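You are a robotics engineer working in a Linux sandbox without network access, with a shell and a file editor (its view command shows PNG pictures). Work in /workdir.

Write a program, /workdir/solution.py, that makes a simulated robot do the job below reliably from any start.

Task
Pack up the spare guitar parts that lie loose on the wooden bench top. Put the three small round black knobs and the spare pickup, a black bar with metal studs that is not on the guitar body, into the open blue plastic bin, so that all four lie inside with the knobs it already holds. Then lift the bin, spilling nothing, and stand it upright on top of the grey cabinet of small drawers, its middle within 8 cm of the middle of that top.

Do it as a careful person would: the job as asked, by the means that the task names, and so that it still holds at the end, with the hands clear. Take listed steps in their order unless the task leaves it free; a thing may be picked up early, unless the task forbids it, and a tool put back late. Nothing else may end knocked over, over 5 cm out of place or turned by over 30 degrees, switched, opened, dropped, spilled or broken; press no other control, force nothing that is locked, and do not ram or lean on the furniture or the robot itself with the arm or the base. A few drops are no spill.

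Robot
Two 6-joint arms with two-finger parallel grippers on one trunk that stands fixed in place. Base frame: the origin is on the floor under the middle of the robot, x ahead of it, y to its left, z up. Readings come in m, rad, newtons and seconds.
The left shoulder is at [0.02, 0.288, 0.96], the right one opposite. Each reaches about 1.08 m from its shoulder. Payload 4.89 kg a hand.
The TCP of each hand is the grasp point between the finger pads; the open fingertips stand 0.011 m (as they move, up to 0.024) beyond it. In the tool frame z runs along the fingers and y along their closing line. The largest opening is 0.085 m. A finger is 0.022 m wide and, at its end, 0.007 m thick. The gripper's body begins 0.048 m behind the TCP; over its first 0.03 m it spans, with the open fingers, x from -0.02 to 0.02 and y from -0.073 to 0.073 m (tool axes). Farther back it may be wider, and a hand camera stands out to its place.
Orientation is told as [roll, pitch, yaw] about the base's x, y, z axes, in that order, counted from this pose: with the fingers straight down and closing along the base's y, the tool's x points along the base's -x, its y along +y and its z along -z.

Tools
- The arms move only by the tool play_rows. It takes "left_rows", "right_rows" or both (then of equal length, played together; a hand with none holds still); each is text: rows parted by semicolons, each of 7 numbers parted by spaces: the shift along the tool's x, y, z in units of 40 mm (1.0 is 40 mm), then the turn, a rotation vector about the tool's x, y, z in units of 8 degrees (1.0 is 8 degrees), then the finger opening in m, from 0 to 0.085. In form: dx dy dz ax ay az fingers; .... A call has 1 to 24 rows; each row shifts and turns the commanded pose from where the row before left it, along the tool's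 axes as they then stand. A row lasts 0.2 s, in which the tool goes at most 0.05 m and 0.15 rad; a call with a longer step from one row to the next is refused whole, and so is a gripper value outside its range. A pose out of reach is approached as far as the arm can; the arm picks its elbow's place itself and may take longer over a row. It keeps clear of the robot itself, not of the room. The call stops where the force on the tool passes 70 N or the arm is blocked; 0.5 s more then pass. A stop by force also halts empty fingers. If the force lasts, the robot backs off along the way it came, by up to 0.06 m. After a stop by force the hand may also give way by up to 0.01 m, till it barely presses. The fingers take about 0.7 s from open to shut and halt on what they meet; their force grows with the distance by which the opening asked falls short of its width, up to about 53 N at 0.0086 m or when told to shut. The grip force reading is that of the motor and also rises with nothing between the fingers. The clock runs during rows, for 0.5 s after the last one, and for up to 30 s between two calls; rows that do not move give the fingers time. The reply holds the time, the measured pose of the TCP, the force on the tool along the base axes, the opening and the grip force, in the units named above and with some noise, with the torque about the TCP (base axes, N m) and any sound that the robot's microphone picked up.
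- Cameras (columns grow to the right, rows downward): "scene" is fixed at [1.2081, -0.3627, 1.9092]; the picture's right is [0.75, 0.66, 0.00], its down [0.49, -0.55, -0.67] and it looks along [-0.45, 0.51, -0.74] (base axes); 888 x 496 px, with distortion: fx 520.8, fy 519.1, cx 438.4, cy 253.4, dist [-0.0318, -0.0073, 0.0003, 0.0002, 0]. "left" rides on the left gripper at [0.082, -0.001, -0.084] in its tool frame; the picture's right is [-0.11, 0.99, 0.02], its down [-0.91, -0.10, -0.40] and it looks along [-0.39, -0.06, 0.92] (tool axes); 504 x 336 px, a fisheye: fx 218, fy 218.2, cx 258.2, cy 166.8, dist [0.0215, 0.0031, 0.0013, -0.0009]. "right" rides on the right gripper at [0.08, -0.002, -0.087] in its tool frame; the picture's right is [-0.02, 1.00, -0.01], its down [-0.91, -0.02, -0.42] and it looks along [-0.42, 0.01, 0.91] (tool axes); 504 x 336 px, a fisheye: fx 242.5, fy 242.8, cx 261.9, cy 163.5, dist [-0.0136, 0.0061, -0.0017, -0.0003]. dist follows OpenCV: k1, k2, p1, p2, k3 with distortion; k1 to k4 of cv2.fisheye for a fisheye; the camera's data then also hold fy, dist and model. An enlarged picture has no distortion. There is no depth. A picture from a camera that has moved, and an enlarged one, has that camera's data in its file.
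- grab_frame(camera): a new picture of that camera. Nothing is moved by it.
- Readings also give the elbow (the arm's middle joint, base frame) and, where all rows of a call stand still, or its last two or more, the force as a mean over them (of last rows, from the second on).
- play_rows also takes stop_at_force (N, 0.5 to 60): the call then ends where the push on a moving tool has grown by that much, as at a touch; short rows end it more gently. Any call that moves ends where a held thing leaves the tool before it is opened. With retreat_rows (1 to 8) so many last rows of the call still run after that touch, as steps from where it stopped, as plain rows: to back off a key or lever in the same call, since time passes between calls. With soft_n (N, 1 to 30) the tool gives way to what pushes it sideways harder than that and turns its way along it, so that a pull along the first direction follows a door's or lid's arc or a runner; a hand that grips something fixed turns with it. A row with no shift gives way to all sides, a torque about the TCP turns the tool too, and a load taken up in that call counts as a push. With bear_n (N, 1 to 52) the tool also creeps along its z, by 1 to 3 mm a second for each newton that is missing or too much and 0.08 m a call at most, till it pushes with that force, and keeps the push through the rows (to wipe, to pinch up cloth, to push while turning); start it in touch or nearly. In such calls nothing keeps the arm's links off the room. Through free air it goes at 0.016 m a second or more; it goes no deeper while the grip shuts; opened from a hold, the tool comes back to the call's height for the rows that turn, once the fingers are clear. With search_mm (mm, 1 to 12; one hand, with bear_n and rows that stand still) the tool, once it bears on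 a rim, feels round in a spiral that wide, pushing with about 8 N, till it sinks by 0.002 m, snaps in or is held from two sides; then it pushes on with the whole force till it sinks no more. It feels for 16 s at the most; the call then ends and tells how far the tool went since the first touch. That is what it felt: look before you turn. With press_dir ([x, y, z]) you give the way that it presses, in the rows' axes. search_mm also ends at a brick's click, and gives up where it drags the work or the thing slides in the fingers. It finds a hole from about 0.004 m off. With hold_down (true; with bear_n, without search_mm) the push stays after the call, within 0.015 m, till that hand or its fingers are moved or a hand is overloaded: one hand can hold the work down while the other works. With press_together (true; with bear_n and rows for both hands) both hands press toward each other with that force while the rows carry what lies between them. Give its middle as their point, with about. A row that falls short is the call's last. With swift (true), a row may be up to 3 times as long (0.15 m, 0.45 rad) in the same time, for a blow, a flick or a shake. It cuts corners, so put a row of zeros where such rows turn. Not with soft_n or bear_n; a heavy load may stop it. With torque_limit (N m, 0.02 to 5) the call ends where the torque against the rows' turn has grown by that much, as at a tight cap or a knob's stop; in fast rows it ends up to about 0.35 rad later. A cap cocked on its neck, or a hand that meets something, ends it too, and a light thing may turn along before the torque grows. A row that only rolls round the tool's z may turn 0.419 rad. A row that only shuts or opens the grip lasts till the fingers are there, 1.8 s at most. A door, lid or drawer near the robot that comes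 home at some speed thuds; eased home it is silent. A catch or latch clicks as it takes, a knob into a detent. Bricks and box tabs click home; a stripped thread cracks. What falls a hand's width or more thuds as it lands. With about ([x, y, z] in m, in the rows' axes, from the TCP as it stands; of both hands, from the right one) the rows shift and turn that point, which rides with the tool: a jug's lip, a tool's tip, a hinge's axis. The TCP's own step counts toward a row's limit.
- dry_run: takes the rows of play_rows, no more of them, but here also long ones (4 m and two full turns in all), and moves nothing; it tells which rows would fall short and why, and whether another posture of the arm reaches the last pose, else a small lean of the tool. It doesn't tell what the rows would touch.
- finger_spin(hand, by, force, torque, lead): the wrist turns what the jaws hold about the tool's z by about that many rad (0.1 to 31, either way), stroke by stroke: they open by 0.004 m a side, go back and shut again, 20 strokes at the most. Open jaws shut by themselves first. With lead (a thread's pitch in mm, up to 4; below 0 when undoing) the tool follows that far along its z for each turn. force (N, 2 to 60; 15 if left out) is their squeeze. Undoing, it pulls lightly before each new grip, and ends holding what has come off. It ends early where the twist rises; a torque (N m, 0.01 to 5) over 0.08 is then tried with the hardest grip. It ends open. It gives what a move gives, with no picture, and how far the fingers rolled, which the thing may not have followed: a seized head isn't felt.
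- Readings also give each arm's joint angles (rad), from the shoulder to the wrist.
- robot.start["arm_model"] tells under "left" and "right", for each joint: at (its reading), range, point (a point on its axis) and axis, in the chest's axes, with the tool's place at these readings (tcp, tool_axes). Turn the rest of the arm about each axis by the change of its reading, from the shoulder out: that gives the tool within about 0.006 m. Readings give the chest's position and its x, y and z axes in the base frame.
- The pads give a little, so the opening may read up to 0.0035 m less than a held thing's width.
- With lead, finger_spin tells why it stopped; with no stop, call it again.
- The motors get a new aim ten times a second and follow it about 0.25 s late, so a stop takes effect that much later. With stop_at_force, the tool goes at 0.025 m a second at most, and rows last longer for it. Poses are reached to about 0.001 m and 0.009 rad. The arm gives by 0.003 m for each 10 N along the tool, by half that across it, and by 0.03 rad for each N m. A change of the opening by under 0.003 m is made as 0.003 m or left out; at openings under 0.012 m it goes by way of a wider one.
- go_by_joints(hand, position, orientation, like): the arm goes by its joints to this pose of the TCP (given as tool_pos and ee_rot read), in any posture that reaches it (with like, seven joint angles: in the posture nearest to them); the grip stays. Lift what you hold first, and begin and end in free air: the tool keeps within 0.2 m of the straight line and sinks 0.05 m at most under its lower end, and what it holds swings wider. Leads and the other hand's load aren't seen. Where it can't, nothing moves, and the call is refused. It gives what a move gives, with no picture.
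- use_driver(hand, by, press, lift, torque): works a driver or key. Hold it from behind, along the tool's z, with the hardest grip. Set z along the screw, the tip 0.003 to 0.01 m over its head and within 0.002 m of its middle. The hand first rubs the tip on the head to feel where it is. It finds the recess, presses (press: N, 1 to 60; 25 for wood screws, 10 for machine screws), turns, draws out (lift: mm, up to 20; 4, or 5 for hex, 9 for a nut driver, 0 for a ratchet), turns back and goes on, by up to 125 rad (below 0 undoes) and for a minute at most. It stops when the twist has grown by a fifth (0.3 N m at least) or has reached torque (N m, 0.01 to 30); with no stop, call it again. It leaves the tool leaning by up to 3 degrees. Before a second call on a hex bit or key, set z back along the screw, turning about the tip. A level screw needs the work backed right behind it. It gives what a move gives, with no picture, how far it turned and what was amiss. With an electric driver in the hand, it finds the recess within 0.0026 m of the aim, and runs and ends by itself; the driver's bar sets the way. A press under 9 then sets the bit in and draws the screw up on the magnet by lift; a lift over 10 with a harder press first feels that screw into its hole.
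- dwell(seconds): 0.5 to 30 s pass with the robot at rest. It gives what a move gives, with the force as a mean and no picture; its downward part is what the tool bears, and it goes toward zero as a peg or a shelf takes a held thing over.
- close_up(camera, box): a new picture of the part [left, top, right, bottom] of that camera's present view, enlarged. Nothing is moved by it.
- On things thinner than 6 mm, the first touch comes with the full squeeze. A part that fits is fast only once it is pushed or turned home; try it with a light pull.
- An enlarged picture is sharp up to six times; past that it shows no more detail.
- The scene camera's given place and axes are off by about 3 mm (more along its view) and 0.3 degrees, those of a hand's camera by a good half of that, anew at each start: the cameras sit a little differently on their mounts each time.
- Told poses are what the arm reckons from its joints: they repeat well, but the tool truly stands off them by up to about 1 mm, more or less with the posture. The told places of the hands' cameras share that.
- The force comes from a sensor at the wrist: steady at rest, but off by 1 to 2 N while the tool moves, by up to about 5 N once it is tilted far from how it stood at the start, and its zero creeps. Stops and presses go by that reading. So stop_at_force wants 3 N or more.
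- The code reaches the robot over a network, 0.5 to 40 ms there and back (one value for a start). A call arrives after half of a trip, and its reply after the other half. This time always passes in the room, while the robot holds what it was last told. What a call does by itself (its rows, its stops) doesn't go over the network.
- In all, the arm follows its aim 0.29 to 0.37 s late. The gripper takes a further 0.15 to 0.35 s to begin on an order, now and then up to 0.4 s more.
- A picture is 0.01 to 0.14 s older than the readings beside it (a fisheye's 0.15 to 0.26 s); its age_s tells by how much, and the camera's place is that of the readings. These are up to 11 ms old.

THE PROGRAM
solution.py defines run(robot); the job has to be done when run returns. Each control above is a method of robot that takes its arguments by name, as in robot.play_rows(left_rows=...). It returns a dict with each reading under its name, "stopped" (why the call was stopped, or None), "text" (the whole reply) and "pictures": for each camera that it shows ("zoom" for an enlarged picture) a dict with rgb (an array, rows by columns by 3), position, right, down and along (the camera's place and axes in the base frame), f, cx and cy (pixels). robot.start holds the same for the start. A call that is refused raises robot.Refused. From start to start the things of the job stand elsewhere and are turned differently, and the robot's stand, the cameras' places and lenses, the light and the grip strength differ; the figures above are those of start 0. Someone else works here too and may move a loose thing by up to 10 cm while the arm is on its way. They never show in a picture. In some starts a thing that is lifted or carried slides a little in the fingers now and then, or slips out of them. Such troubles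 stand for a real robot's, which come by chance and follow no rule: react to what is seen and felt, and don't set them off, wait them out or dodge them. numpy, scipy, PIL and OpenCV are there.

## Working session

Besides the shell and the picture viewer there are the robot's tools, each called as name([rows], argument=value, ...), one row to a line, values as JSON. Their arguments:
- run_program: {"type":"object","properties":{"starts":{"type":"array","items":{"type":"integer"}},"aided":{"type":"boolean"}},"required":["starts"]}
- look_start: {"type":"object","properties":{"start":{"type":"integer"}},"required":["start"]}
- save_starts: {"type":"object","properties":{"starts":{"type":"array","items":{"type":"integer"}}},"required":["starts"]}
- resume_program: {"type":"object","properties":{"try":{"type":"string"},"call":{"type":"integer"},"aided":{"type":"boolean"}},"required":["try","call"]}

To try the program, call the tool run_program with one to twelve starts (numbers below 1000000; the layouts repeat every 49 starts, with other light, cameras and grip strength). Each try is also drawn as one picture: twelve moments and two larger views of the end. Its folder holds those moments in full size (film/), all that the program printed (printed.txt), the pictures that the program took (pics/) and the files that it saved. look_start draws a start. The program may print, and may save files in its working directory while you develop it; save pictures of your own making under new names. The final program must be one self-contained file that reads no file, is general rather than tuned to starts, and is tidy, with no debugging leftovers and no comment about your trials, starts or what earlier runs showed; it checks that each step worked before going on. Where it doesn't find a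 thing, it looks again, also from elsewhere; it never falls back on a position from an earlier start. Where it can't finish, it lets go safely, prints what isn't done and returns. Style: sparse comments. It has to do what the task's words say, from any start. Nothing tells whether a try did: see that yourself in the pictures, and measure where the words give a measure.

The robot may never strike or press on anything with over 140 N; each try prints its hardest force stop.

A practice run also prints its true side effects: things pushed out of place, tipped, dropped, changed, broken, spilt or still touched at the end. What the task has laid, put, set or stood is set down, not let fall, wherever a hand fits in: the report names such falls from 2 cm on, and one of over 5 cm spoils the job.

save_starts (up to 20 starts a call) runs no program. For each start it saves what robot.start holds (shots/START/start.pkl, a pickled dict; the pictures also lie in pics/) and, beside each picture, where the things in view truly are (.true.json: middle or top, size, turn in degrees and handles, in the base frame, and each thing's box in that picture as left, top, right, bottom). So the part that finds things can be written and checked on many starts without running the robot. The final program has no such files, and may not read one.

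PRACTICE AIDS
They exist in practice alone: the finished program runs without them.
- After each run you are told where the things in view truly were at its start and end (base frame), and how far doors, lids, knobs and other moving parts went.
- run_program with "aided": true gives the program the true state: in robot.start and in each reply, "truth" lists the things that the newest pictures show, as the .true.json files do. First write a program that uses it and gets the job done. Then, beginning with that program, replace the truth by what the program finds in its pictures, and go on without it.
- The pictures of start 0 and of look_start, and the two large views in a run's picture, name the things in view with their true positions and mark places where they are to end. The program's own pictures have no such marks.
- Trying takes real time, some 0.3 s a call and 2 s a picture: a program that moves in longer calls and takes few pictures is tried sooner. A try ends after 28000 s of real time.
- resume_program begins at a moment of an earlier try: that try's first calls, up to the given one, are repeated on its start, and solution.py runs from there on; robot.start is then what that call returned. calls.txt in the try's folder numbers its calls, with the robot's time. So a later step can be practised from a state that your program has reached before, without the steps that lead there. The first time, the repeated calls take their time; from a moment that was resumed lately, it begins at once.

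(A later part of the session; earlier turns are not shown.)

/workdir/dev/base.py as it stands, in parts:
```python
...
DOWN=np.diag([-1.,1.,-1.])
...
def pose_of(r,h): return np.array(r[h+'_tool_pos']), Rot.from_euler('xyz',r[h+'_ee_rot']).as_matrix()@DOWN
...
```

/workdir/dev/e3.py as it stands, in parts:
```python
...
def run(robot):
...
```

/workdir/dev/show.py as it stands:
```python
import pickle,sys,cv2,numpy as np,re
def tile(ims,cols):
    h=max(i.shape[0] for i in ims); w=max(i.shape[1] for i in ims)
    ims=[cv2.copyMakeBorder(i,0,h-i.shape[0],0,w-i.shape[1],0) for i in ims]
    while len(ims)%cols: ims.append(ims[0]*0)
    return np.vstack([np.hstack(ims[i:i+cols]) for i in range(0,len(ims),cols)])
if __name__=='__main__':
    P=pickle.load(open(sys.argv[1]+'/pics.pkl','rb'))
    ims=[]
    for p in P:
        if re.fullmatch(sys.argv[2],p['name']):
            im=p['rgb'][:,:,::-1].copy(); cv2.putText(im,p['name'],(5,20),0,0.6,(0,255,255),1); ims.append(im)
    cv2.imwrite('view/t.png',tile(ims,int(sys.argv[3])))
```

View /workdir/view/t.png

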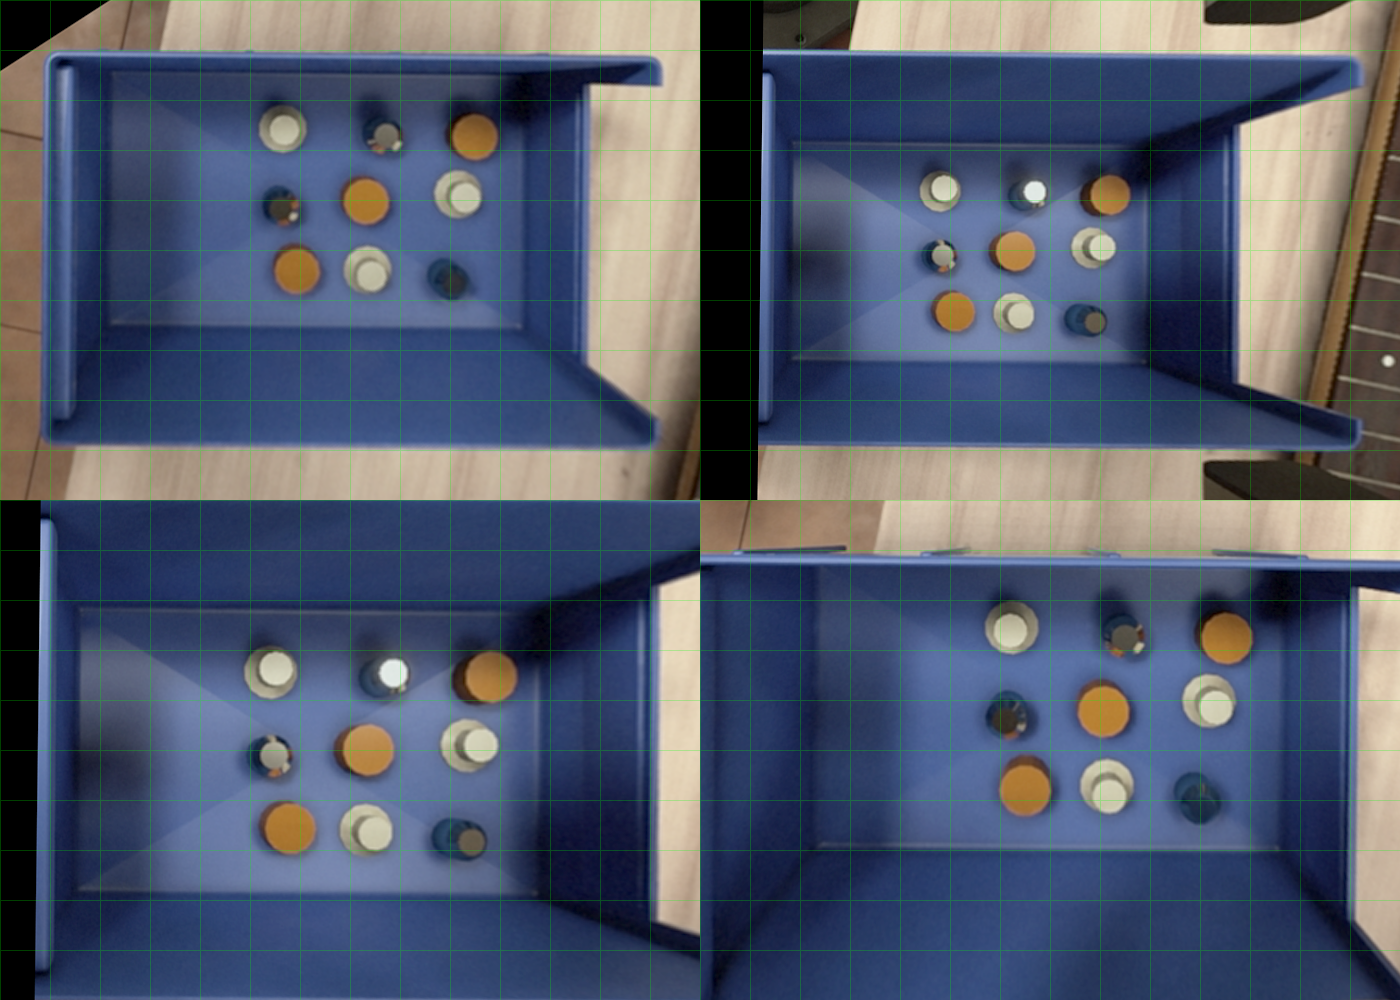

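```bash
cd /workdir; cat > dev/g5.py <<'E'
import sys; sys.path.insert(0,'dev')
from base import *
import itertools
cams=[]
for s in range(39):
    d=pickle.load(open(f'shots/{s}/start.pkl','rb'))
    for h in('left','right'):
        p,R=pose_of(d,h); c=d['pictures'][h]
        cams.append([*((c['position']-p)@R),*(c['along']@R),*(c['right']@R),c['f'],c['cx'],c['cy'],*c['rgb'].shape[:2],c['model']=='fisheye',*d[h+'_ee_rot'],*d[h+'_joint angles']])
np.set_printoptions(suppress=True,linewidth=200)
print(np.min(cams,0).round(3));print(np.max(cams,0).round(3))
def tip(w): return np.sqrt(0.0571**2-(w/2-0.0055)**2)-0.0332
def chain(pts,step=0.012):
    pts=np.array(pts,float); return np.vstack([np.linspace(a,b,int(np.linalg.norm(b-a)/step)+1,endpoint=False) for a,b in zip(pts,pts[1:])]+[pts[-1:]])
def hand(w):
    t=tip(w); h=w/2; k=np.interp(w,[0,0.03,0.085],[0.0615,0.0655,0.069]); kz=np.interp(w,[0,0.085],[-0.063,-0.086])
    q=np.vstack([chain([(0.011,h,t),(0.011,h+0.007,t),(0.009,h+0.014,t-0.006),(0.013,h+0.014,t-0.036),(0.013,h+0.031,t-0.047),(0.013,k,kz+0.004),(0.013,k,kz-0.004),(0.015,0.04,-0.095)]),
       chain([(0.0195,h+0.012,t-0.04),(0.0195,0.02,-0.08)])])
    q=np.vstack([q*[a,b,1] for a in(1,-1) for b in (1,-1)])
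    a=np.arange(12)*np.pi/6
    body=np.array([(0.039*np.cos(t),0.039*np.sin(t),z) for t in a for z in(-0.1,-0.115,-0.13)])
    box=np.array([(-0.056,y,z) for y in(-0.018,0.018) for z in(-0.081,-0.094,-0.107,-0.12)])
    cam=np.vstack([chain([(0.065,y,-0.092),(0.089,y,-0.081),(0.1,y,-0.104)]) for y in(-0.015,0.015)])
    return np.vstack([q,body,box,cam])
def clear(P,s):
    up=np.maximum(P[...,2]-0.132*s,0)
    d=np.minimum(0.0755*s-abs(P[...,1]),P[...,0]+0.121*s)
    return np.where(up>0,np.hypot(np.maximum(d,0),up),d).min(-1)
O=np.array(list(itertools.product(range(-180,180,15),range(-30,31,6),range(-24,25,8))))
R=Rot.from_euler('ZYX',O*[1,-1,1],degrees=True).as_matrix()@DOWN
ok=R[:,2,2]<-np.cos(np.radians(30.1)); O=O[ok];R=R[ok]
for s in (0.87,1.0):
  H=hand(0.022*s+0.008); Q=np.einsum('oij,pj->opi',R,H-[0,0,0.018])
  for zc in (0.015,0.022):
    print('scale',s,'centre height',zc)
    for y in (0,0.02,0.04,0.055):
        row=[]
        for x in(-0.1,-0.085,-0.07,-0.055):
            c=clear(Q+[x*s,y*s,zc],s); i=c.argmax(); row.append('%5.1f %-16s'%(c[i]*1000,O[i]))
        print(y,*row)
    for x in(-0.1,-0.085,-0.07,-0.055):
        m=O[:,0]==90; best=max((clear(Q[m]+[x*s,y,zc],s).max(),y,tuple(O[m][clear(Q[m]+[x*s,y,zc],s).argmax()].tolist())) for y in(-0.018,-0.012,-0.006,0))
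        print('  across',x,best)
E
python3 dev/g5.py
```

```text
[  0.071  -0.006  -0.088  -0.505  -0.065   0.863  -0.114   0.993  -0.084 212.6   236.9   157.9   336.    504.      1.     -0.002  -0.004  -0.005  -0.49   -0.372   0.      0.356   0.536   1.569
  -0.492]
[  0.084   0.006  -0.08   -0.353   0.07    0.936   0.116   1.      0.091 247.6   265.8   178.1   336.    504.      1.      0.002   0.004   0.004   0.597   0.314   0.      1.464   1.349   1.573
   0.599]
scale 0.87 centre height 0.015
0   0.6 [-180    6    0]   7.4 [-45 -18 -16]      7.4 [-45 -18 -16]      7.4 [-45 -18 -16]   
0.02  -0.3 [-150   18  -24]   7.4 [-45 -24  -8]     11.5 [-60 -18 -16]     12.5 [-60 -12  -8]   
0.04   3.4 [  0 -18  24]      6.1 [-90 -18 -24]     11.1 [-75 -18 -16]     12.0 [-75 -18 -16]   
0.055  -6.9 [-90 -18 -24]      3.3 [-90 -18 -24]      4.2 [-90 -12 -16]      4.7 [-90 -12  -8]   
  across -0.1 (np.float64(-0.00691316242023024), -0.006, (90, -12, 24))
  across -0.085 (np.float64(0.0011610608673371103), -0.018, (90, -12, 24))
  across -0.07 (np.float64(0.005022212325938469), -0.018, (90, -12, 16))
  across -0.055 (np.float64(0.005100270314964161), -0.018, (90, -12, 16))
scale 0.87 centre height 0.022
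0   0.6 [-180    6    0]   7.5 [-45 -18 -16]      8.2 [-60 -12 -24]      8.2 [-60 -12 -24]   
0.02  -0.3 [-150   18  -24]   8.2 [ 45 -12  24]     11.5 [-60 -18 -16]     12.6 [-60 -12  -8]   
0.04   3.4 [  0 -12  24]      6.4 [-90 -12 -24]     12.0 [-75 -18 -16]     14.7 [-90 -12 -16]   
0.055  -6.6 [-90 -18 -24]      3.3 [-90 -18 -24]      4.2 [-90 -12 -16]      4.7 [-90 -12  -8]   
  across -0.1 (np.float64(-0.006642654679851867), 0, (90, -6, 24))
  across -0.085 (np.float64(0.006407345320148139), -0.018, (90, -12, 24))
  across -0.07 (np.float64(0.006689025858918722), -0.018, (90, -12, 24))
  across -0.055 (np.float64(0.007556237489176096), -0.018, (90, -12, 16))
scale 1.0 centre height 0.015
0   8.9 [-180   30    0]  10.0 [-180   18    0]  10.4 [-150   12   -8]  10.4 [-150   12   -8]
0.02   6.5 [-180   24  -16]  11.3 [-150   18  -24]  11.3 [-150   18  -24]  12.2 [-150    0  -16]
0.04   1.9 [-15 -24  16]      9.8 [-45 -30   0]      9.8 [-45 -30   0]     10.9 [-45 -24   8]   
0.055  -5.2 [-45 -30   0]      1.4 [-75 -24 -16]      2.3 [-90 -24 -16]      6.9 [-90 -24  -8]   
  across -0.1 (np.float64(-0.0051284529761377595), 0, (90, -12, 24))
  across -0.085 (np.float64(-0.002404450902668248), -0.018, (90, -18, 24))
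  across -0.07 (np.float64(-0.0006831630162785624), -0.006, (90, -12, 16))
  across -0.055 (np.float64(0.0005000000000000004), -0.006, (90, -12, 0))
scale 1.0 centre height 0.022
0   9.0 [  0 -18   0]     10.0 [-180   18    0]  10.4 [-150   12   -8]  10.4 [-150   12   -8]
0.02   6.5 [-180   24  -16]  11.4 [-45 -24  -8]     14.5 [-45 -24  -8]     14.5 [-45 -24  -8]   
0.04   1.9 [-15 -24  16]      9.8 [-45 -30   0]     11.9 [-60 -24  -8]     13.6 [-60 -24   0]   
0.055  -5.2 [-45 -30   0]      1.4 [-75 -24 -16]      6.0 [-90 -24 -16]      7.5 [-90 -18  -8]   
  across -0.1 (np.float64(-0.0051284529761377595), 0, (90, -12, 24))
  across -0.085 (np.float64(-0.0010815518914356337), -0.018, (90, -18, 24))
  across -0.07 (np.float64(0.0010269458182895395), -0.006, (90, -12, 16))
  across -0.055 (np.float64(0.002356368177682727), -0.012, (90, -12, 8))
```

```bash
cd /workdir; cat > dev/g6.py <<'E'
import sys; sys.path.insert(0,'dev')
from base import *; from show import tile
import json
ims=[]; st=[]
for s in range(39):
    d=pickle.load(open(f'shots/{s}/start.pkl','rb'))
    for c in('scene','left','right'):
        th=json.load(open(f'shots/{s}/pics/000_{c}.true.json'))['things']
        b=[t for t in th if 'bin' in t['name']]
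        im=cv2.GaussianBlur(d['pictures'][c]['rgb'].astype(np.float32),(0,0),0.8)
        R,G,B=im.transpose(2,0,1); bl=(B-np.maximum(G,R))/(B+10)
        if b and 'box' in b[0]:
            l,t,r,bo=b[0]['box']; v=bl[t:bo,l:r]; m=v>0.1
            if m.sum()>30: st.append((np.median(v[m]).round(2),np.percentile(v[m],10).round(2),s,c,np.median(im[t:bo,l:r][m],0).round(),m.sum()))
            else: print('few',s,c)
        else: print('none',s,c)
        if s in(0,2,12,13,16,17,24,26,28,35) and c!='right':
            ims.append(cv2.resize(cv2.applyColorMap(np.clip(bl*400,0,255).astype(np.uint8),cv2.COLORMAP_JET),(400,240)))
st.sort(key=lambda x:x[0])
for x in st[:8]+st[-2:]: print(*x)
cv2.imwrite('view/t.png',tile(ims,4))
E
python3 dev/g6.py
```

```text
0.25 0.15 15 left [32. 44. 63.] 1675
0.27 0.17 2 scene [25. 33. 52.] 3371
0.27 0.14 2 right [ 47.  67. 107.] 3627
0.28 0.16 7 scene [33. 44. 61.] 7982
0.29 0.21 19 left [32. 44. 72.] 2139
0.3 0.16 11 scene [24. 36. 59.] 7582
0.3 0.19 15 scene [35. 43. 63.] 6967
0.3 0.16 20 right [51. 57. 80.] 3245
0.54 0.28 22 scene [23. 34. 82.] 4561
0.56 0.35 5 scene [18. 28. 77.] 7929
```

View /workdir/view/t.png

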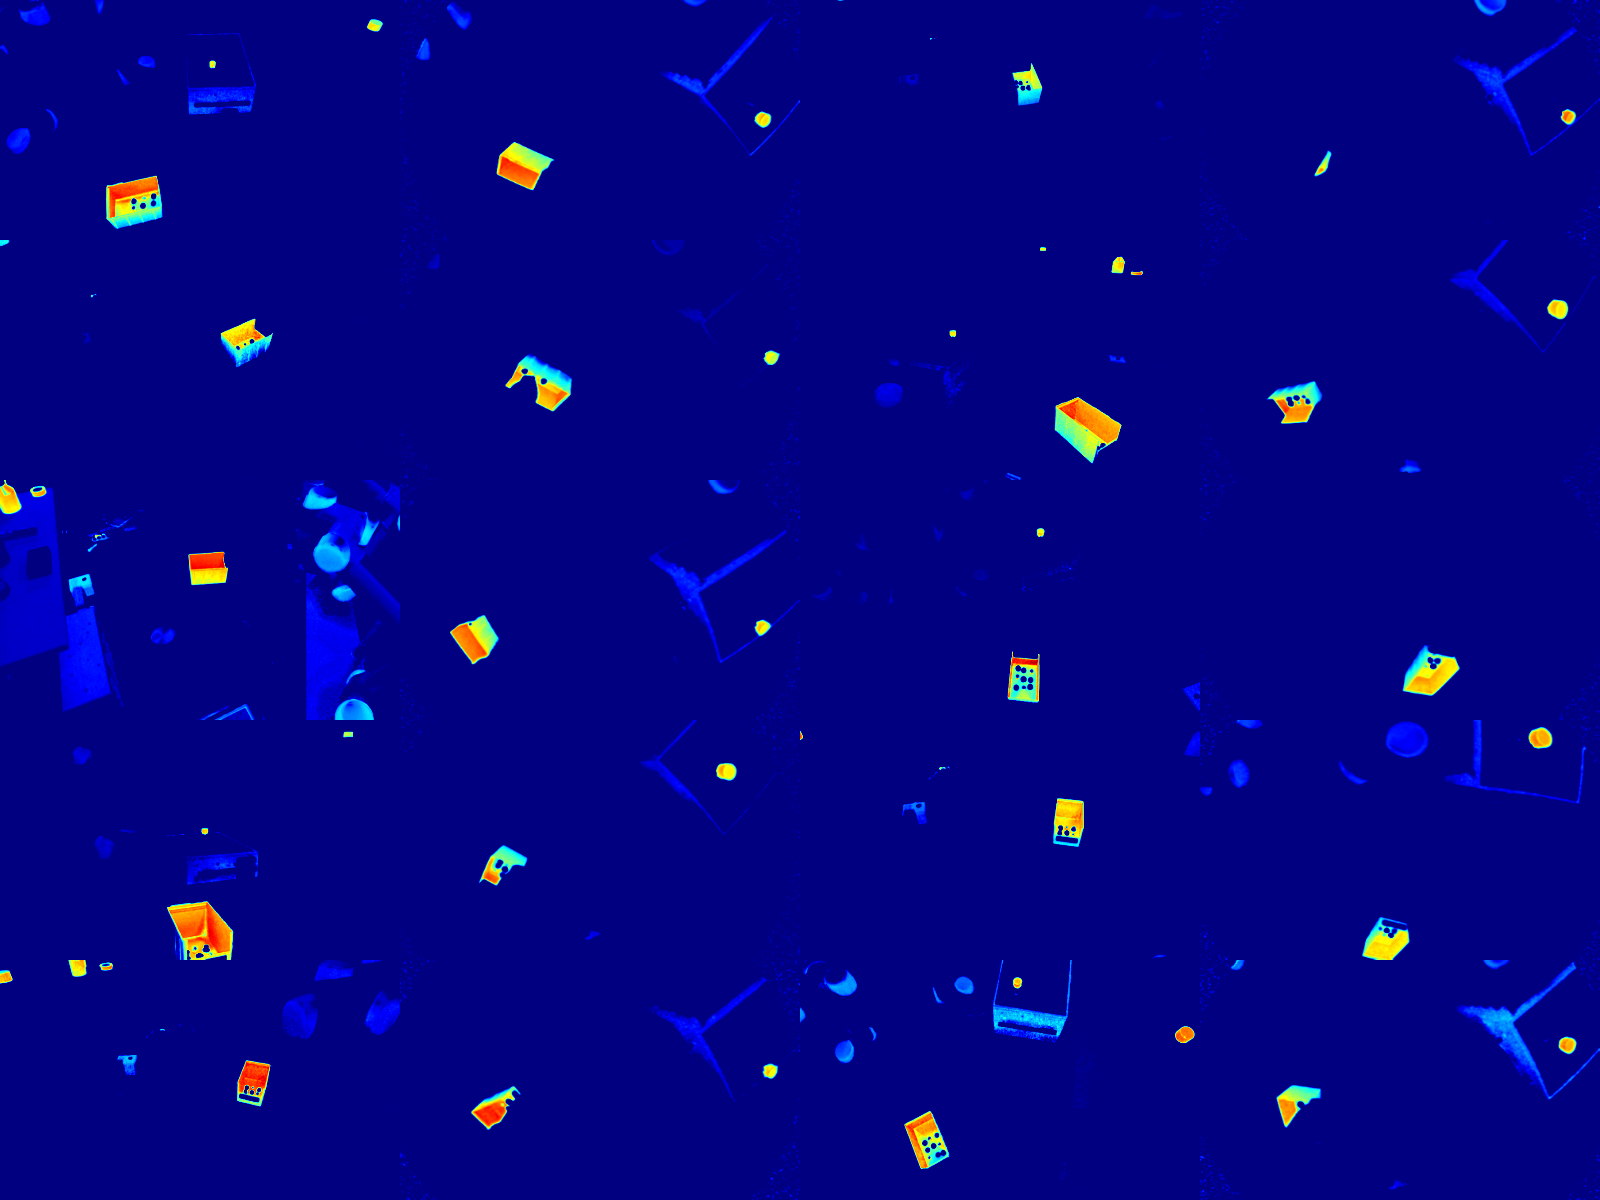

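```bash
cd /workdir; mkdir -p src; cat > src/00_head.py <<'E'
"""Pack the loose knobs and the spare pickup into the blue bin and stand the bin on the drawer cabinet.

A pose is [x, y, z, yaw, lean, roll]; a positive lean points the fingers towards the yaw direction.
Shapes are given at a nominal size; their scale and all places are measured in each run.
"""
import itertools
from dataclasses import dataclass, replace

import cv2
import numpy as np
from scipy import ndimage, optimize
from scipy.spatial.transform import Rotation

UP = np.array([0.0, 0.0, 1.0])
FINGERS_DOWN = np.diag([-1.0, 1.0, -1.0])
DEG = np.pi / 180

BIN_X, BIN_Y, BIN_RIM, BIN_LIP = 0.124, 0.0785, 0.132, 0.073  # half length, half width, heights; +x is the low front
BIN_WALL, BIN_RETURN = 0.003, 0.012
CABINET_X, CABINET_Y, CABINET_HEIGHT = 0.214, 0.08, 0.317  # half length, half depth, height; -y is the drawer side
KNOB_RADIUS, KNOB_HEIGHT = 0.0125, 0.017
PICKUP_X, PICKUP_Y, PICKUP_HEIGHT = 0.0495, 0.01, 0.019


class Setback(Exception):
    """A step did not work as planned."""


E
cat > src/10_geometry.py <<'E'
# ---------------------------------------------------------------- geometry

def wrap(angle):
    return (angle + np.pi) % (2 * np.pi) - np.pi


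def heading(angle):
    return np.stack([np.cos(angle), np.sin(angle), np.zeros_like(angle)], -1)


def unit(v):
    return v / (np.linalg.norm(v, axis=-1, keepdims=True) + 1e-12)


def grid(*ranges):
    return np.stack(np.meshgrid(*ranges, indexing="ij"), -1).astype(float)


def combinations(*ranges):
    return grid(*ranges).reshape(-1, len(ranges))


def rotation(angles):
    angles = np.asarray(angles, float)
    flat = Rotation.from_euler("ZYX", angles.reshape(-1, 3) * [1, -1, 1]).as_matrix()
    return flat.reshape(angles.shape[:-1] + (3, 3))


def tool_axes(pose):
    return rotation(pose[..., 3:]) @ FINGERS_DOWN


def tool_to_world(pose, points):
    return points @ np.swapaxes(tool_axes(pose), -1, -2) + pose[..., None, :3]


def shifted(pose, shift):
    pose = np.array(pose, float)
    pose[..., :3] += shift
    return pose


def at_height(pose, z):
    pose = np.array(pose, float)
    pose[..., 2] = z
    return pose


def polyline(corners, step):
    corners = np.asarray(corners, float)
    legs = [np.linspace(a, b, int(np.linalg.norm(b - a) / step) + 1, endpoint=False)
            for a, b in zip(corners, corners[1:])]
    return np.vstack(legs + [corners[-1:]])


def edge_samples(edges, step):
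    """Points inside the given segments, with the direction of the segment at each."""
    points, directions = [], []
    for a, b in np.asarray(edges, float):
        count = int(np.linalg.norm(b - a) / step) + 1
        points.append(a + (b - a) * (np.arange(count)[:, None] + 0.5) / count)
        directions.append(np.tile(unit(b - a), (count, 1)))
    return np.vstack(points), np.vstack(directions)


def box_distance(points, low, high):
    outside = np.maximum(np.asarray(low) - points, points - np.asarray(high))
    return np.linalg.norm(np.maximum(outside, 0), axis=-1) + np.minimum(outside.max(-1), 0)


@dataclass
class Body:
    """A rigid thing: the middle of its foot, its [yaw, lean, roll] and its scale."""
    foot: np.ndarray
    angles: np.ndarray
    scale: float

    @classmethod
    def upright(cls, foot, yaw, scale):
        return cls(np.array(foot, float), np.array([yaw, 0.0, 0.0]), scale)

    @property
    def yaw(self):
        return self.angles[0]

    def to_world(self, points):
        return np.asarray(points) * self.scale @ rotation(self.angles).T + self.foot

    def to_local(self, points):
        return (points - self.foot) @ rotation(self.angles) / self.scale

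    def nudged(self, change):
        return Body(self.foot + change[:3], self.angles + change[3:6], self.scale + change[6])


def tip_length(opening):
    """How far the fingertips stand beyond the TCP."""
    return np.sqrt(0.0571 ** 2 - (opening / 2 - 0.0055) ** 2) - 0.0332


def finger_points(opening):
    """Outline of the finger on the tool's +y side."""
    tip, pad = tip_length(opening), opening / 2
    knuckle_y = np.interp(opening, [0, 0.03, 0.085], [0.0615, 0.0655, 0.069])
    knuckle_z = np.interp(opening, [0, 0.085], [-0.063, -0.086])
    outer = polyline([(0.011, pad, tip - 0.037), (0.011, pad, tip), (0.011, pad + 0.007, tip),
                      (0.009, pad + 0.014, tip - 0.006), (0.013, pad + 0.014, tip - 0.036),
                      (0.013, pad + 0.031, tip - 0.047), (0.013, knuckle_y, knuckle_z + 0.004),
                      (0.013, knuckle_y, knuckle_z - 0.004), (0.015, 0.04, -0.095)], 0.01)
    inner = polyline([(0.0195, pad + 0.012, tip - 0.04), (0.0195, 0.02, -0.08)], 0.01)
    half = np.vstack([outer, inner])
    return np.vstack([half, half * [-1, 1, 1]])


def hand_points(opening, lens):
    """Outline of the whole hand in tool axes: fingers, palm, body, connector box and camera."""
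    finger = finger_points(opening)
    palm = [polyline([(side * 0.014, y, -0.048), (side * 0.02, y, -0.078)], 0.01)
            for side in (-1, 1) for y in (-0.016, 0, 0.016)]
    body = [0.039 * heading(np.arange(16) * np.pi / 8) + UP * z for z in (-0.1, -0.115, -0.13, -0.16, -0.2)]
    connector = combinations([-0.056], [-0.018, 0, 0.018], [-0.081, -0.094, -0.107, -0.12])
    camera = [lens + polyline([(-0.045, y, -0.028), (-0.015, y, -0.006), (0.009, y, 0.005), (0.02, y, -0.018)], 0.01)
              for y in (-0.015, 0, 0.015)]
    return np.vstack([finger, finger * [1, -1, 1], *palm, *body, connector, *camera])


def bin_faces():
    x, y, rim, lip, inner = BIN_X, BIN_Y, BIN_RIM, BIN_LIP, BIN_Y - BIN_RETURN
    return [[(-x, -y, 0), (x, -y, 0), (x, y, 0), (-x, y, 0)],
            [(-x, -y, 0), (-x, y, 0), (-x, y, rim), (-x, -y, rim)],
            [(-x, y, 0), (x, y, 0), (x, y, rim), (-x, y, rim)],
            [(-x, -y, 0), (x, -y, 0), (x, -y, rim), (-x, -y, rim)],
            [(x, -y, 0), (x, y, 0), (x, y, rim), (x, inner, rim), (x, inner, lip),
             (x, -inner, lip), (x, -inner, rim), (x, -y, rim)]]


BIN_OUTLINES = [polyline(face + face[:1], 0.02) for face in bin_faces()]
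BIN_EDGES = edge_samples(sorted({tuple(sorted(edge)) for face in bin_faces()
                                 for edge in zip(face, face[1:] + face[:1])}), 0.008)


def distance_to_bin_walls(bin_, points):
    local = bin_.to_local(points)
    local[..., 1] = abs(local[..., 1])
    walls = [((-BIN_X, BIN_Y - BIN_WALL, 0), (BIN_X, BIN_Y, BIN_RIM)),
             ((-BIN_X, -BIN_Y, 0), (BIN_WALL - BIN_X, BIN_Y, BIN_RIM)),
             ((BIN_X - BIN_WALL, -BIN_Y, 0), (BIN_X, BIN_Y, BIN_LIP)),
             ((BIN_X - BIN_WALL, BIN_Y - BIN_RETURN, 0), (BIN_X, BIN_Y, BIN_RIM))]
    return bin_.scale * np.min([box_distance(local, *wall) for wall in walls], axis=0)


def distance_to_bin(bin_, points):
    return bin_.scale * box_distance(bin_.to_local(points), (-BIN_X, -BIN_Y, -1), (BIN_X, BIN_Y, BIN_RIM))


E
cat > src/20_view.py <<'E'
# ---------------------------------------------------------------- pictures

def blur(image, sigma):
    return cv2.GaussianBlur(image, (0, 0), sigma)


def disc(radius):
    size = 2 * int(round(radius)) + 1
    return cv2.getStructuringElement(cv2.MORPH_ELLIPSE, (size, size))


def sample(image, pixels):
    """Bilinear lookup at any array of pixels; zero outside the image."""
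    count = pixels[..., 0].size
    padded = np.zeros((max(1, -(-count // 1024)) * 1024, 2), np.float32)
    padded[:count] = np.clip(pixels.reshape(-1, 2), -9999, 9999)
    values = cv2.remap(image, padded.reshape(-1, 1024, 2), None, cv2.INTER_LINEAR)
    return values.reshape((-1,) + image.shape[2:])[:count].reshape(pixels.shape[:-1] + image.shape[2:])


class View:
    """A picture with its camera. `hidden` lists point clouds whose outlines block the sight."""

    def __init__(self, picture, hidden=()):
        self.position = np.asarray(picture["position"], float)
        self.axes = np.stack([picture["right"], picture["down"], picture["along"]], 1)
        self.focal = np.array([picture["f"], picture.get("fy", picture["f"])])
        self.centre = np.array([picture["cx"], picture["cy"]])
        self.dist = picture.get("dist")
        self.fisheye = picture.get("model") == "fisheye"
        self.rgb = blur(picture["rgb"].astype(np.float32), 0.7)
        red, green, blue = np.moveaxis(self.rgb, -1, 0)
        self.blueness = (blue - np.maximum(red, green)) / (blue + 10)
        self.blue = np.clip((self.blueness - 0.07) / 0.1, 0, 1)
        self.clear = self._clear_pixels(hidden)

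    def _clear_pixels(self, hidden):
        blocked = np.zeros(self.rgb.shape[:2], np.uint8)
        if self.fisheye:
            offsets = grid(*map(np.arange, blocked.shape))[..., ::-1] - self.centre
            blocked[np.linalg.norm(offsets / self.focal, axis=-1) > 1.08] = 1
        for cloud in hidden:
            ahead = cloud[(cloud - self.position) @ self.axes[:, 2] > 0.01]
            if len(ahead) > 2:
                cv2.fillConvexPoly(blocked, cv2.convexHull(self.pixels(ahead)), 1)
        return 1 - cv2.dilate(blocked, disc(5)).astype(np.float32)

    def project(self, points):
        x, y, z = np.moveaxis((np.asarray(points) - self.position) @ self.axes, -1, 0)
        k = self.dist
        if self.fisheye:
            radius = np.hypot(x, y) + 1e-12
            angle = np.minimum(np.arctan2(radius, z), 1.5)
            gain = angle * np.polyval([*k[3::-1], 1], angle ** 2) / radius
            u, v = x * gain, y * gain
        else:
            u, v = x / np.maximum(z, 1e-3), y / np.maximum(z, 1e-3)
            if k is not None:
                r2 = np.minimum(u * u + v * v, 2)
                gain = np.polyval([k[4], k[1], k[0], 1], r2)
                u, v = (u * gain + 2 * k[2] * u * v + k[3] * (r2 + 2 * u * u),
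                        v * gain + 2 * k[3] * u * v + k[2] * (r2 + 2 * v * v))
        return np.stack([u, v], -1) * self.focal + self.centre - 0.5

    def pixels(self, points):
        return np.clip(self.project(points), -9999, 9999).round().astype(np.int32)

    def sees(self, pixels):
        return sample(self.clear, pixels) > 0.99

    def pixel_size(self, points):
        return np.linalg.norm(points - self.position, axis=-1) / self.focal[0]

    def edge_normals(self, points, directions):
        along = unit(self.project(points + 0.001 * directions) - self.project(points))
        return along[..., ::-1] * [1, -1]


def fit_to_edges(views, body, edges_of, strength_of, free, reaches):
    """Move the body until its edges lie on those in the pictures.

    `free` indexes [x, y, z, yaw, lean, roll, scale]; `reaches` are the search distances of the passes.
    Returns the body and the share of its visible edge points that found a match.
    """
    def moved(values):
        change = np.zeros(7)
        change[free] = values
        return body.nudged(change)

    def misses(values):
        trial = moved(values)
        return np.concatenate([((view.project(trial.to_world(local)) - found) * normals).sum(1) * size
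                               for view, local, found, normals, size in matches] + [0.02 * values])

    share = 0.0
    for reach in reaches:
        matches, visible = [], 0
        for view in views:
            local, normals = edges_of(view, body)
            if not len(local):
                continue
            world = body.to_world(local)
            pixels, size = view.project(world), view.pixel_size(world)
            span = int(np.clip(reach / np.median(size), 3, 60))
            steps = np.arange(-span, span + 0.1, 0.5)
            lines = pixels[:, None] + steps[:, None] * normals[:, None]
            strength = strength_of(view, lines, normals[:, None]) * view.sees(lines)
            best = (strength * (1 - 0.6 * (steps / span) ** 2)).argmax(1)
            rows = np.arange(len(best))
            good = strength[rows, best] > 1
            visible += view.sees(pixels).sum()
            matches.append((view, local[good], lines[rows, best][good], normals[good], size[good]))
        if sum(len(match[1]) for match in matches) < 15:
            return body, 0.0
        result = optimize.least_squares(misses, np.zeros(len(free)), loss="cauchy", f_scale=reach / 4,
                                        x_scale=0.01, max_nfev=8)
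        body = moved(result.x)
        share = min(1.0, (abs(result.fun[:-len(free)]) < reach / 2).sum() / max(visible, 30))
    return body, share


E
cat > src/21_bin.py <<'E'
# ---------------------------------------------------------------- seeing the bin

def bin_silhouette(view, bin_):
    mask = np.zeros(view.blue.shape, np.float32)
    for outline in BIN_OUTLINES:
        cv2.fillPoly(mask, [view.pixels(bin_.to_world(outline))], 1)
    return mask


def bin_contour(view, bin_):
    local, directions = BIN_EDGES
    world = bin_.to_world(local)
    pixels, normals = view.project(world), view.edge_normals(world, directions @ rotation(bin_.angles).T)
    mask = bin_silhouette(view, bin_)
    outward = sample(mask, pixels - 3 * normals) - sample(mask, pixels + 3 * normals)
    keep = (abs(outward) > 0.9) & view.sees(pixels - 3 * normals) & view.sees(pixels + 3 * normals)
    return local[keep], (normals * np.sign(outward)[:, None])[keep]


def blue_edge_strength(view, pixels, normals):
    step = np.linalg.norm(sample(view.rgb, pixels + normals) - sample(view.rgb, pixels - normals), axis=-1)
    ends = sample(view.blue, pixels - 3 * normals) - sample(view.blue, pixels + 3 * normals)
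    return step * ends * view.sees(pixels + 3 * normals) / 5


def blue_overlap(views, bin_):
    shares = []
    for view in views:
        mask = bin_silhouette(view, bin_)
        near = cv2.dilate(mask, np.ones((41, 41), np.uint8)) * view.clear
        union = (np.maximum(mask, view.blue) * near).sum()
        if union > 300:
            shares.append((mask * view.blue * near).sum() / union)
    return np.mean(shares) if shares else 0.0


def fit_bin(views, bin_, free, reaches=(0.02, 0.01, 0.005, 0.004)):
    return fit_to_edges(views, bin_, bin_contour, blue_edge_strength, free, reaches)


def search_bin(views, foot, scale, free):
    """Fit the bin near a place without knowing which way it faces."""
    fits = [fit_bin(views, Body.upright(foot, yaw, scale), [0, 1, 3], (0.05, 0.04, 0.03))[0]
            for yaw in np.arange(8) * np.pi / 4]
    fits = [fit_bin(views, fit, free, (0.03, 0.02, 0.015)) for fit in fits]
    return max(fits, key=lambda fit: blue_overlap(views, fit[0]) + 0.3 * fit[1])


def spot_bin(views):
    """The bin where most views agree on a blue volume of its size, or None."""
    cells = grid(np.arange(0.2, 1.3, 0.025), np.arange(-1, 1, 0.025), np.arange(0.6, 1.25, 0.025))
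    votes = np.sort([sample(np.clip(view.blueness / 0.3, 0, 1) ** 2 * view.clear, view.project(cells))
                     for view in views], axis=0)
    density = ndimage.uniform_filter(votes[-2] * votes.sum(0), 5)
    if density.max() < 0.2:
        return None
    middle = cells[density > 0.85 * density.max()].mean(0)
    bin_, share = search_bin(views, middle - UP * BIN_RIM / 2, 1.0, [0, 1, 2, 3, 6])
    return bin_ if share > 0.4 and 0.7 < bin_.scale < 1.3 else None


E
cat > dev/lib.py <<'E'
import glob,pickle,json,time,sys,types
sys.path.insert(0,'/workdir/dev')
from show import tile
_src=''.join(open(f).read() for f in sorted(glob.glob('/workdir/src/*.py')))
open('/tmp/sol.py','w').write(_src); sys.path.insert(0,'/tmp'); sys.dont_write_bytecode=True
from sol import *
import sol
np.set_printoptions(suppress=True,linewidth=200)
def load(s):
    d=pickle.load(open(f'/workdir/shots/{s}/start.pkl','rb'))
    return d,json.load(open(f'/workdir/shots/{s}/pics/000_scene.true.json'))['things']
def named(th,n): return [t for t in th if t['name']==n]
def true_bin(th):
    b=named(th,'knob bin')[0]
    h=np.array(b['handles'][0])-b['centre']
    return Body.upright([*b['centre'][:2],b['foot_top_z'][0]],np.arctan2(h[1],h[0]),b['size'][1]/0.2487)
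def true_cab(th):
    c=named(th,'parts cabinet top')[0]; k=c['size'][0]/0.41
    return Body.upright(np.array(c['top'])-UP*k*CABINET_HEIGHT,c['yaw']*DEG,k)
def err(a,b): return '%s yaw %.1f s %.3f'%(((a.foot-b.foot)*1000).round(1),wrap(a.yaw-b.yaw)/DEG,a.scale-b.scale)
def tpose(d,h):
    r=d[h+'_ee_rot']; return np.array([*d[h+'_tool_pos'],r[2],-r[1],r[0]])
def hview(pic,d,h):
    f=finger_points(d[h+'_width']); p=tpose(d,h)
    return View(pic,[tool_to_world(p,c) for c in (f,f*[1,-1,1],combinations([-0.02,0.02],[-0.04,0.04],[-0.048,-0.08]))])
def start_views(d): return [View(d['pictures']['scene'])]+[hview(d['pictures'][h],d,h) for h in('left','right')]
E
cat > dev/t1.py <<'E'
from lib import *
for s in range(39):
    d,th=load(s); V=start_views(d); t=time.time(); b=spot_bin(V)
    print(s,b and err(b,true_bin(th)),'%.1fs'%(time.time()-t))
E
python3 dev/t1.py
```

```text
0 [ 0.7 -1.6  1.2] yaw -0.4 s -0.019 0.5s
1 [1.9 2.1 0. ] yaw 0.0 s -0.018 0.6s
2 [-8.5  3.7 18. ] yaw -0.5 s -0.055 0.5s
3 [-0.5  3.6 37.8] yaw 1.3 s -0.113 0.5s
4 [ 0.8 -0.1  8. ] yaw -0.3 s -0.026 0.4s
5 [-0.   2.4  7.4] yaw 0.5 s -0.030 0.5s
6 [-2.1  0.9  7.5] yaw 0.6 s -0.024 0.5s
7 [0.8 1.9 9.5] yaw 0.2 s -0.042 0.5s
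8 [-1.3 -5.1  3.7] yaw 0.7 s -0.030 0.5s
9 [  5.8 -17.2 -14.2] yaw -0.0 s -0.035 0.5s
10 [ 3.  -1.7  5.2] yaw 0.5 s -0.027 0.5s
11 [2.3 0.8 5.5] yaw -0.5 s -0.024 0.6s
12 [ 5.9 -1.3 -8.6] yaw 0.3 s -0.016 0.5s
13 [ 7.8 -2.   3.3] yaw -1.0 s -0.016 0.5s
14 [ 1.  -1.7  4.3] yaw 0.2 s -0.030 0.5s
15 [-5.4 -3.9 27.5] yaw 0.2 s -0.105 0.6s
16 [-2.4 -1.3  7.1] yaw -0.8 s -0.019 0.5s
17 [ 7.2 -4.9 12. ] yaw 0.2 s -0.014 0.5s
18 [-1.7  3.3  0.8] yaw 0.2 s -0.014 0.6s
19 [2.3 3.8 5.2] yaw 0.3 s -0.011 0.6s
20 [2.3 1.6 9.3] yaw 0.2 s -0.028 0.5s
21 [-3.1  1.2  4.1] yaw -0.1 s -0.019 0.5s
22 [ 3.3  0.7 28.2] yaw 0.4 s -0.099 0.6s
23 [-0.6  3.3  5.6] yaw 0.8 s -0.021 0.6s
24 [ 1.5 -0.2  6.6] yaw 0.3 s -0.044 0.6s
25 [1.  2.6 5. ] yaw -0.3 s -0.031 0.6s
26 [5.3 1.1 2.7] yaw -0.2 s -0.009 0.6s
27 [2.7 1.  4.6] yaw 0.1 s -0.022 0.5s
28 [1.  2.5 2.8] yaw 0.4 s -0.020 0.5s
29 [ 1.6 -0.3  9.8] yaw -0.6 s -0.042 0.6s
30 [ 2.5 -2.   5.1] yaw -0.8 s -0.030 0.6s
31 [1.3 0.4 8.4] yaw 0.0 s -0.036 0.6s
32 [ 3.3 -0.9  5.8] yaw -0.0 s -0.034 0.6s
33 [ 7.9  3.5 10.2] yaw 0.2 s -0.035 0.6s
34 [1.7 4.1 2. ] yaw 0.5 s -0.032 0.5s
35 [-0.4  0.2  5.6] yaw 0.1 s -0.020 0.5s
36 [-1.3  0.9  5.5] yaw -0.5 s -0.030 0.5s
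37 [1.3 2.6 6.4] yaw -0.8 s -0.025 0.5s
38 [-3.  -2.8  6.3] yaw -0.3 s -0.024 0.5s
```

```bash
cd /workdir; cat > src/22_bench.py <<'E'
# ---------------------------------------------------------------- seeing the bench

class Plan:
    """A square grid on a level plane, on which pictures are laid out as seen from above."""

    def __init__(self, middle, half, cell):
        self.middle, self.cell, self.count = np.array(middle, float), cell, int(half / cell)
        steps = np.arange(-self.count, self.count + 1) * cell
        self.points = grid(steps, steps, [0])[:, :, 0] + self.middle

    def picture(self, view):
        pixels = view.project(self.points)
        spread = 0.4 * self.cell / view.pixel_size(self.middle)
        return sample(blur(view.rgb, spread) if spread > 0.6 else view.rgb, pixels), view.sees(pixels)

    def lookup(self, values, points):
        cells = (points - self.middle)[..., 1::-1] / self.cell + self.count
        return sample(values.astype(np.float32), cells)


def compare_with_wood(rgb, where):
    """Brightness relative to the wood that prevails in `where`, and the distance from its tint."""
    light = rgb[..., :2].mean(-1) + 1
    wood = np.median(rgb[where & (light >= np.percentile(light[where], 55))], axis=0)
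    tint = (rgb + 2) / (rgb + 2).sum(-1, keepdims=True) - wood / wood.sum()
    return light / wood[:2].mean(), np.linalg.norm(tint, axis=-1)


class Bench:
    """Outline of the bench top that the bin stands on, and where its wood has been seen bare."""

    def __init__(self, views, bin_):
        self.plan = Plan(bin_.foot, 1.1, 0.005)
        self.near_bin = np.linalg.norm(self.plan.points - bin_.foot, axis=-1) < 0.4
        wood, seen = np.sum([self._wood(view, self.near_bin) for view in views], axis=0)
        agreed = ((wood >= 2) | ((wood == 1) & (seen == 1) & self.near_bin)).astype(np.uint8)
        patches = cv2.morphologyEx(agreed, cv2.MORPH_OPEN, disc(4))
        labels, _ = ndimage.label(cv2.dilate(patches, disc(9)))
        main = np.bincount(labels[self.near_bin & (patches > 0)], minlength=1).argmax()
        top = cv2.dilate(patches * (labels == main), disc(4)) * agreed
        if not top.any():
            raise Setback("the bench top was not seen")
        self.top = cv2.fillConvexPoly(np.zeros_like(top), cv2.convexHull(cv2.findNonZero(top)), 1) > 0
        self.inset = self.plan.cell * (ndimage.distance_transform_edt(self.top)
                                       - ndimage.distance_transform_edt(~self.top))

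    def _wood(self, view, where):
        rgb, seen = self.plan.picture(view)
        if (seen & where).sum() < 1500:
            return np.zeros_like(seen), np.zeros_like(seen)
        light, tint = compare_with_wood(rgb, seen & where)
        return seen & (light > 0.6) & (light < 1.5) & (tint < 0.045), seen

    def from_edge(self, points):
        return self.plan.lookup(self.inset + 1, points) - 1

    def free_space(self, views):
        """For each cell, how far the bare wood reaches around it."""
        bare = np.any([self._wood(view, self.top)[0] for view in views], axis=0) & self.top
        return bare


E
cat > dev/t2.py <<'E'
from lib import *
ims=[]
for s in range(39):
    d,th=load(s); V=start_views(d); b=true_bin(th); t=time.time(); B=Bench(V,b); c=true_cab(th)
    G=c.to_world(grid(np.arange(0.3,-1.1,-0.006),np.arange(-0.5,0.9,0.006),[0])[:,:,0][...,[1,0,2]])
    top=B.plan.lookup(B.top,G); bare=B.plan.lookup(B.free_space(V),G)
    im=np.stack([top*100,top*60+bare*150,top*60+bare*150],-1).astype(np.uint8)
    cv2.rectangle(im,(40,17),(300,208),(0,0,255),1); cv2.putText(im,str(s),(2,14),0,0.5,(255,255,255))
    ims.append(im)
print(time.time()-t)
cv2.imwrite('view/t.png',tile(ims,8))
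E
python3 dev/t2.py
```

```text
0.14146661758422852
```

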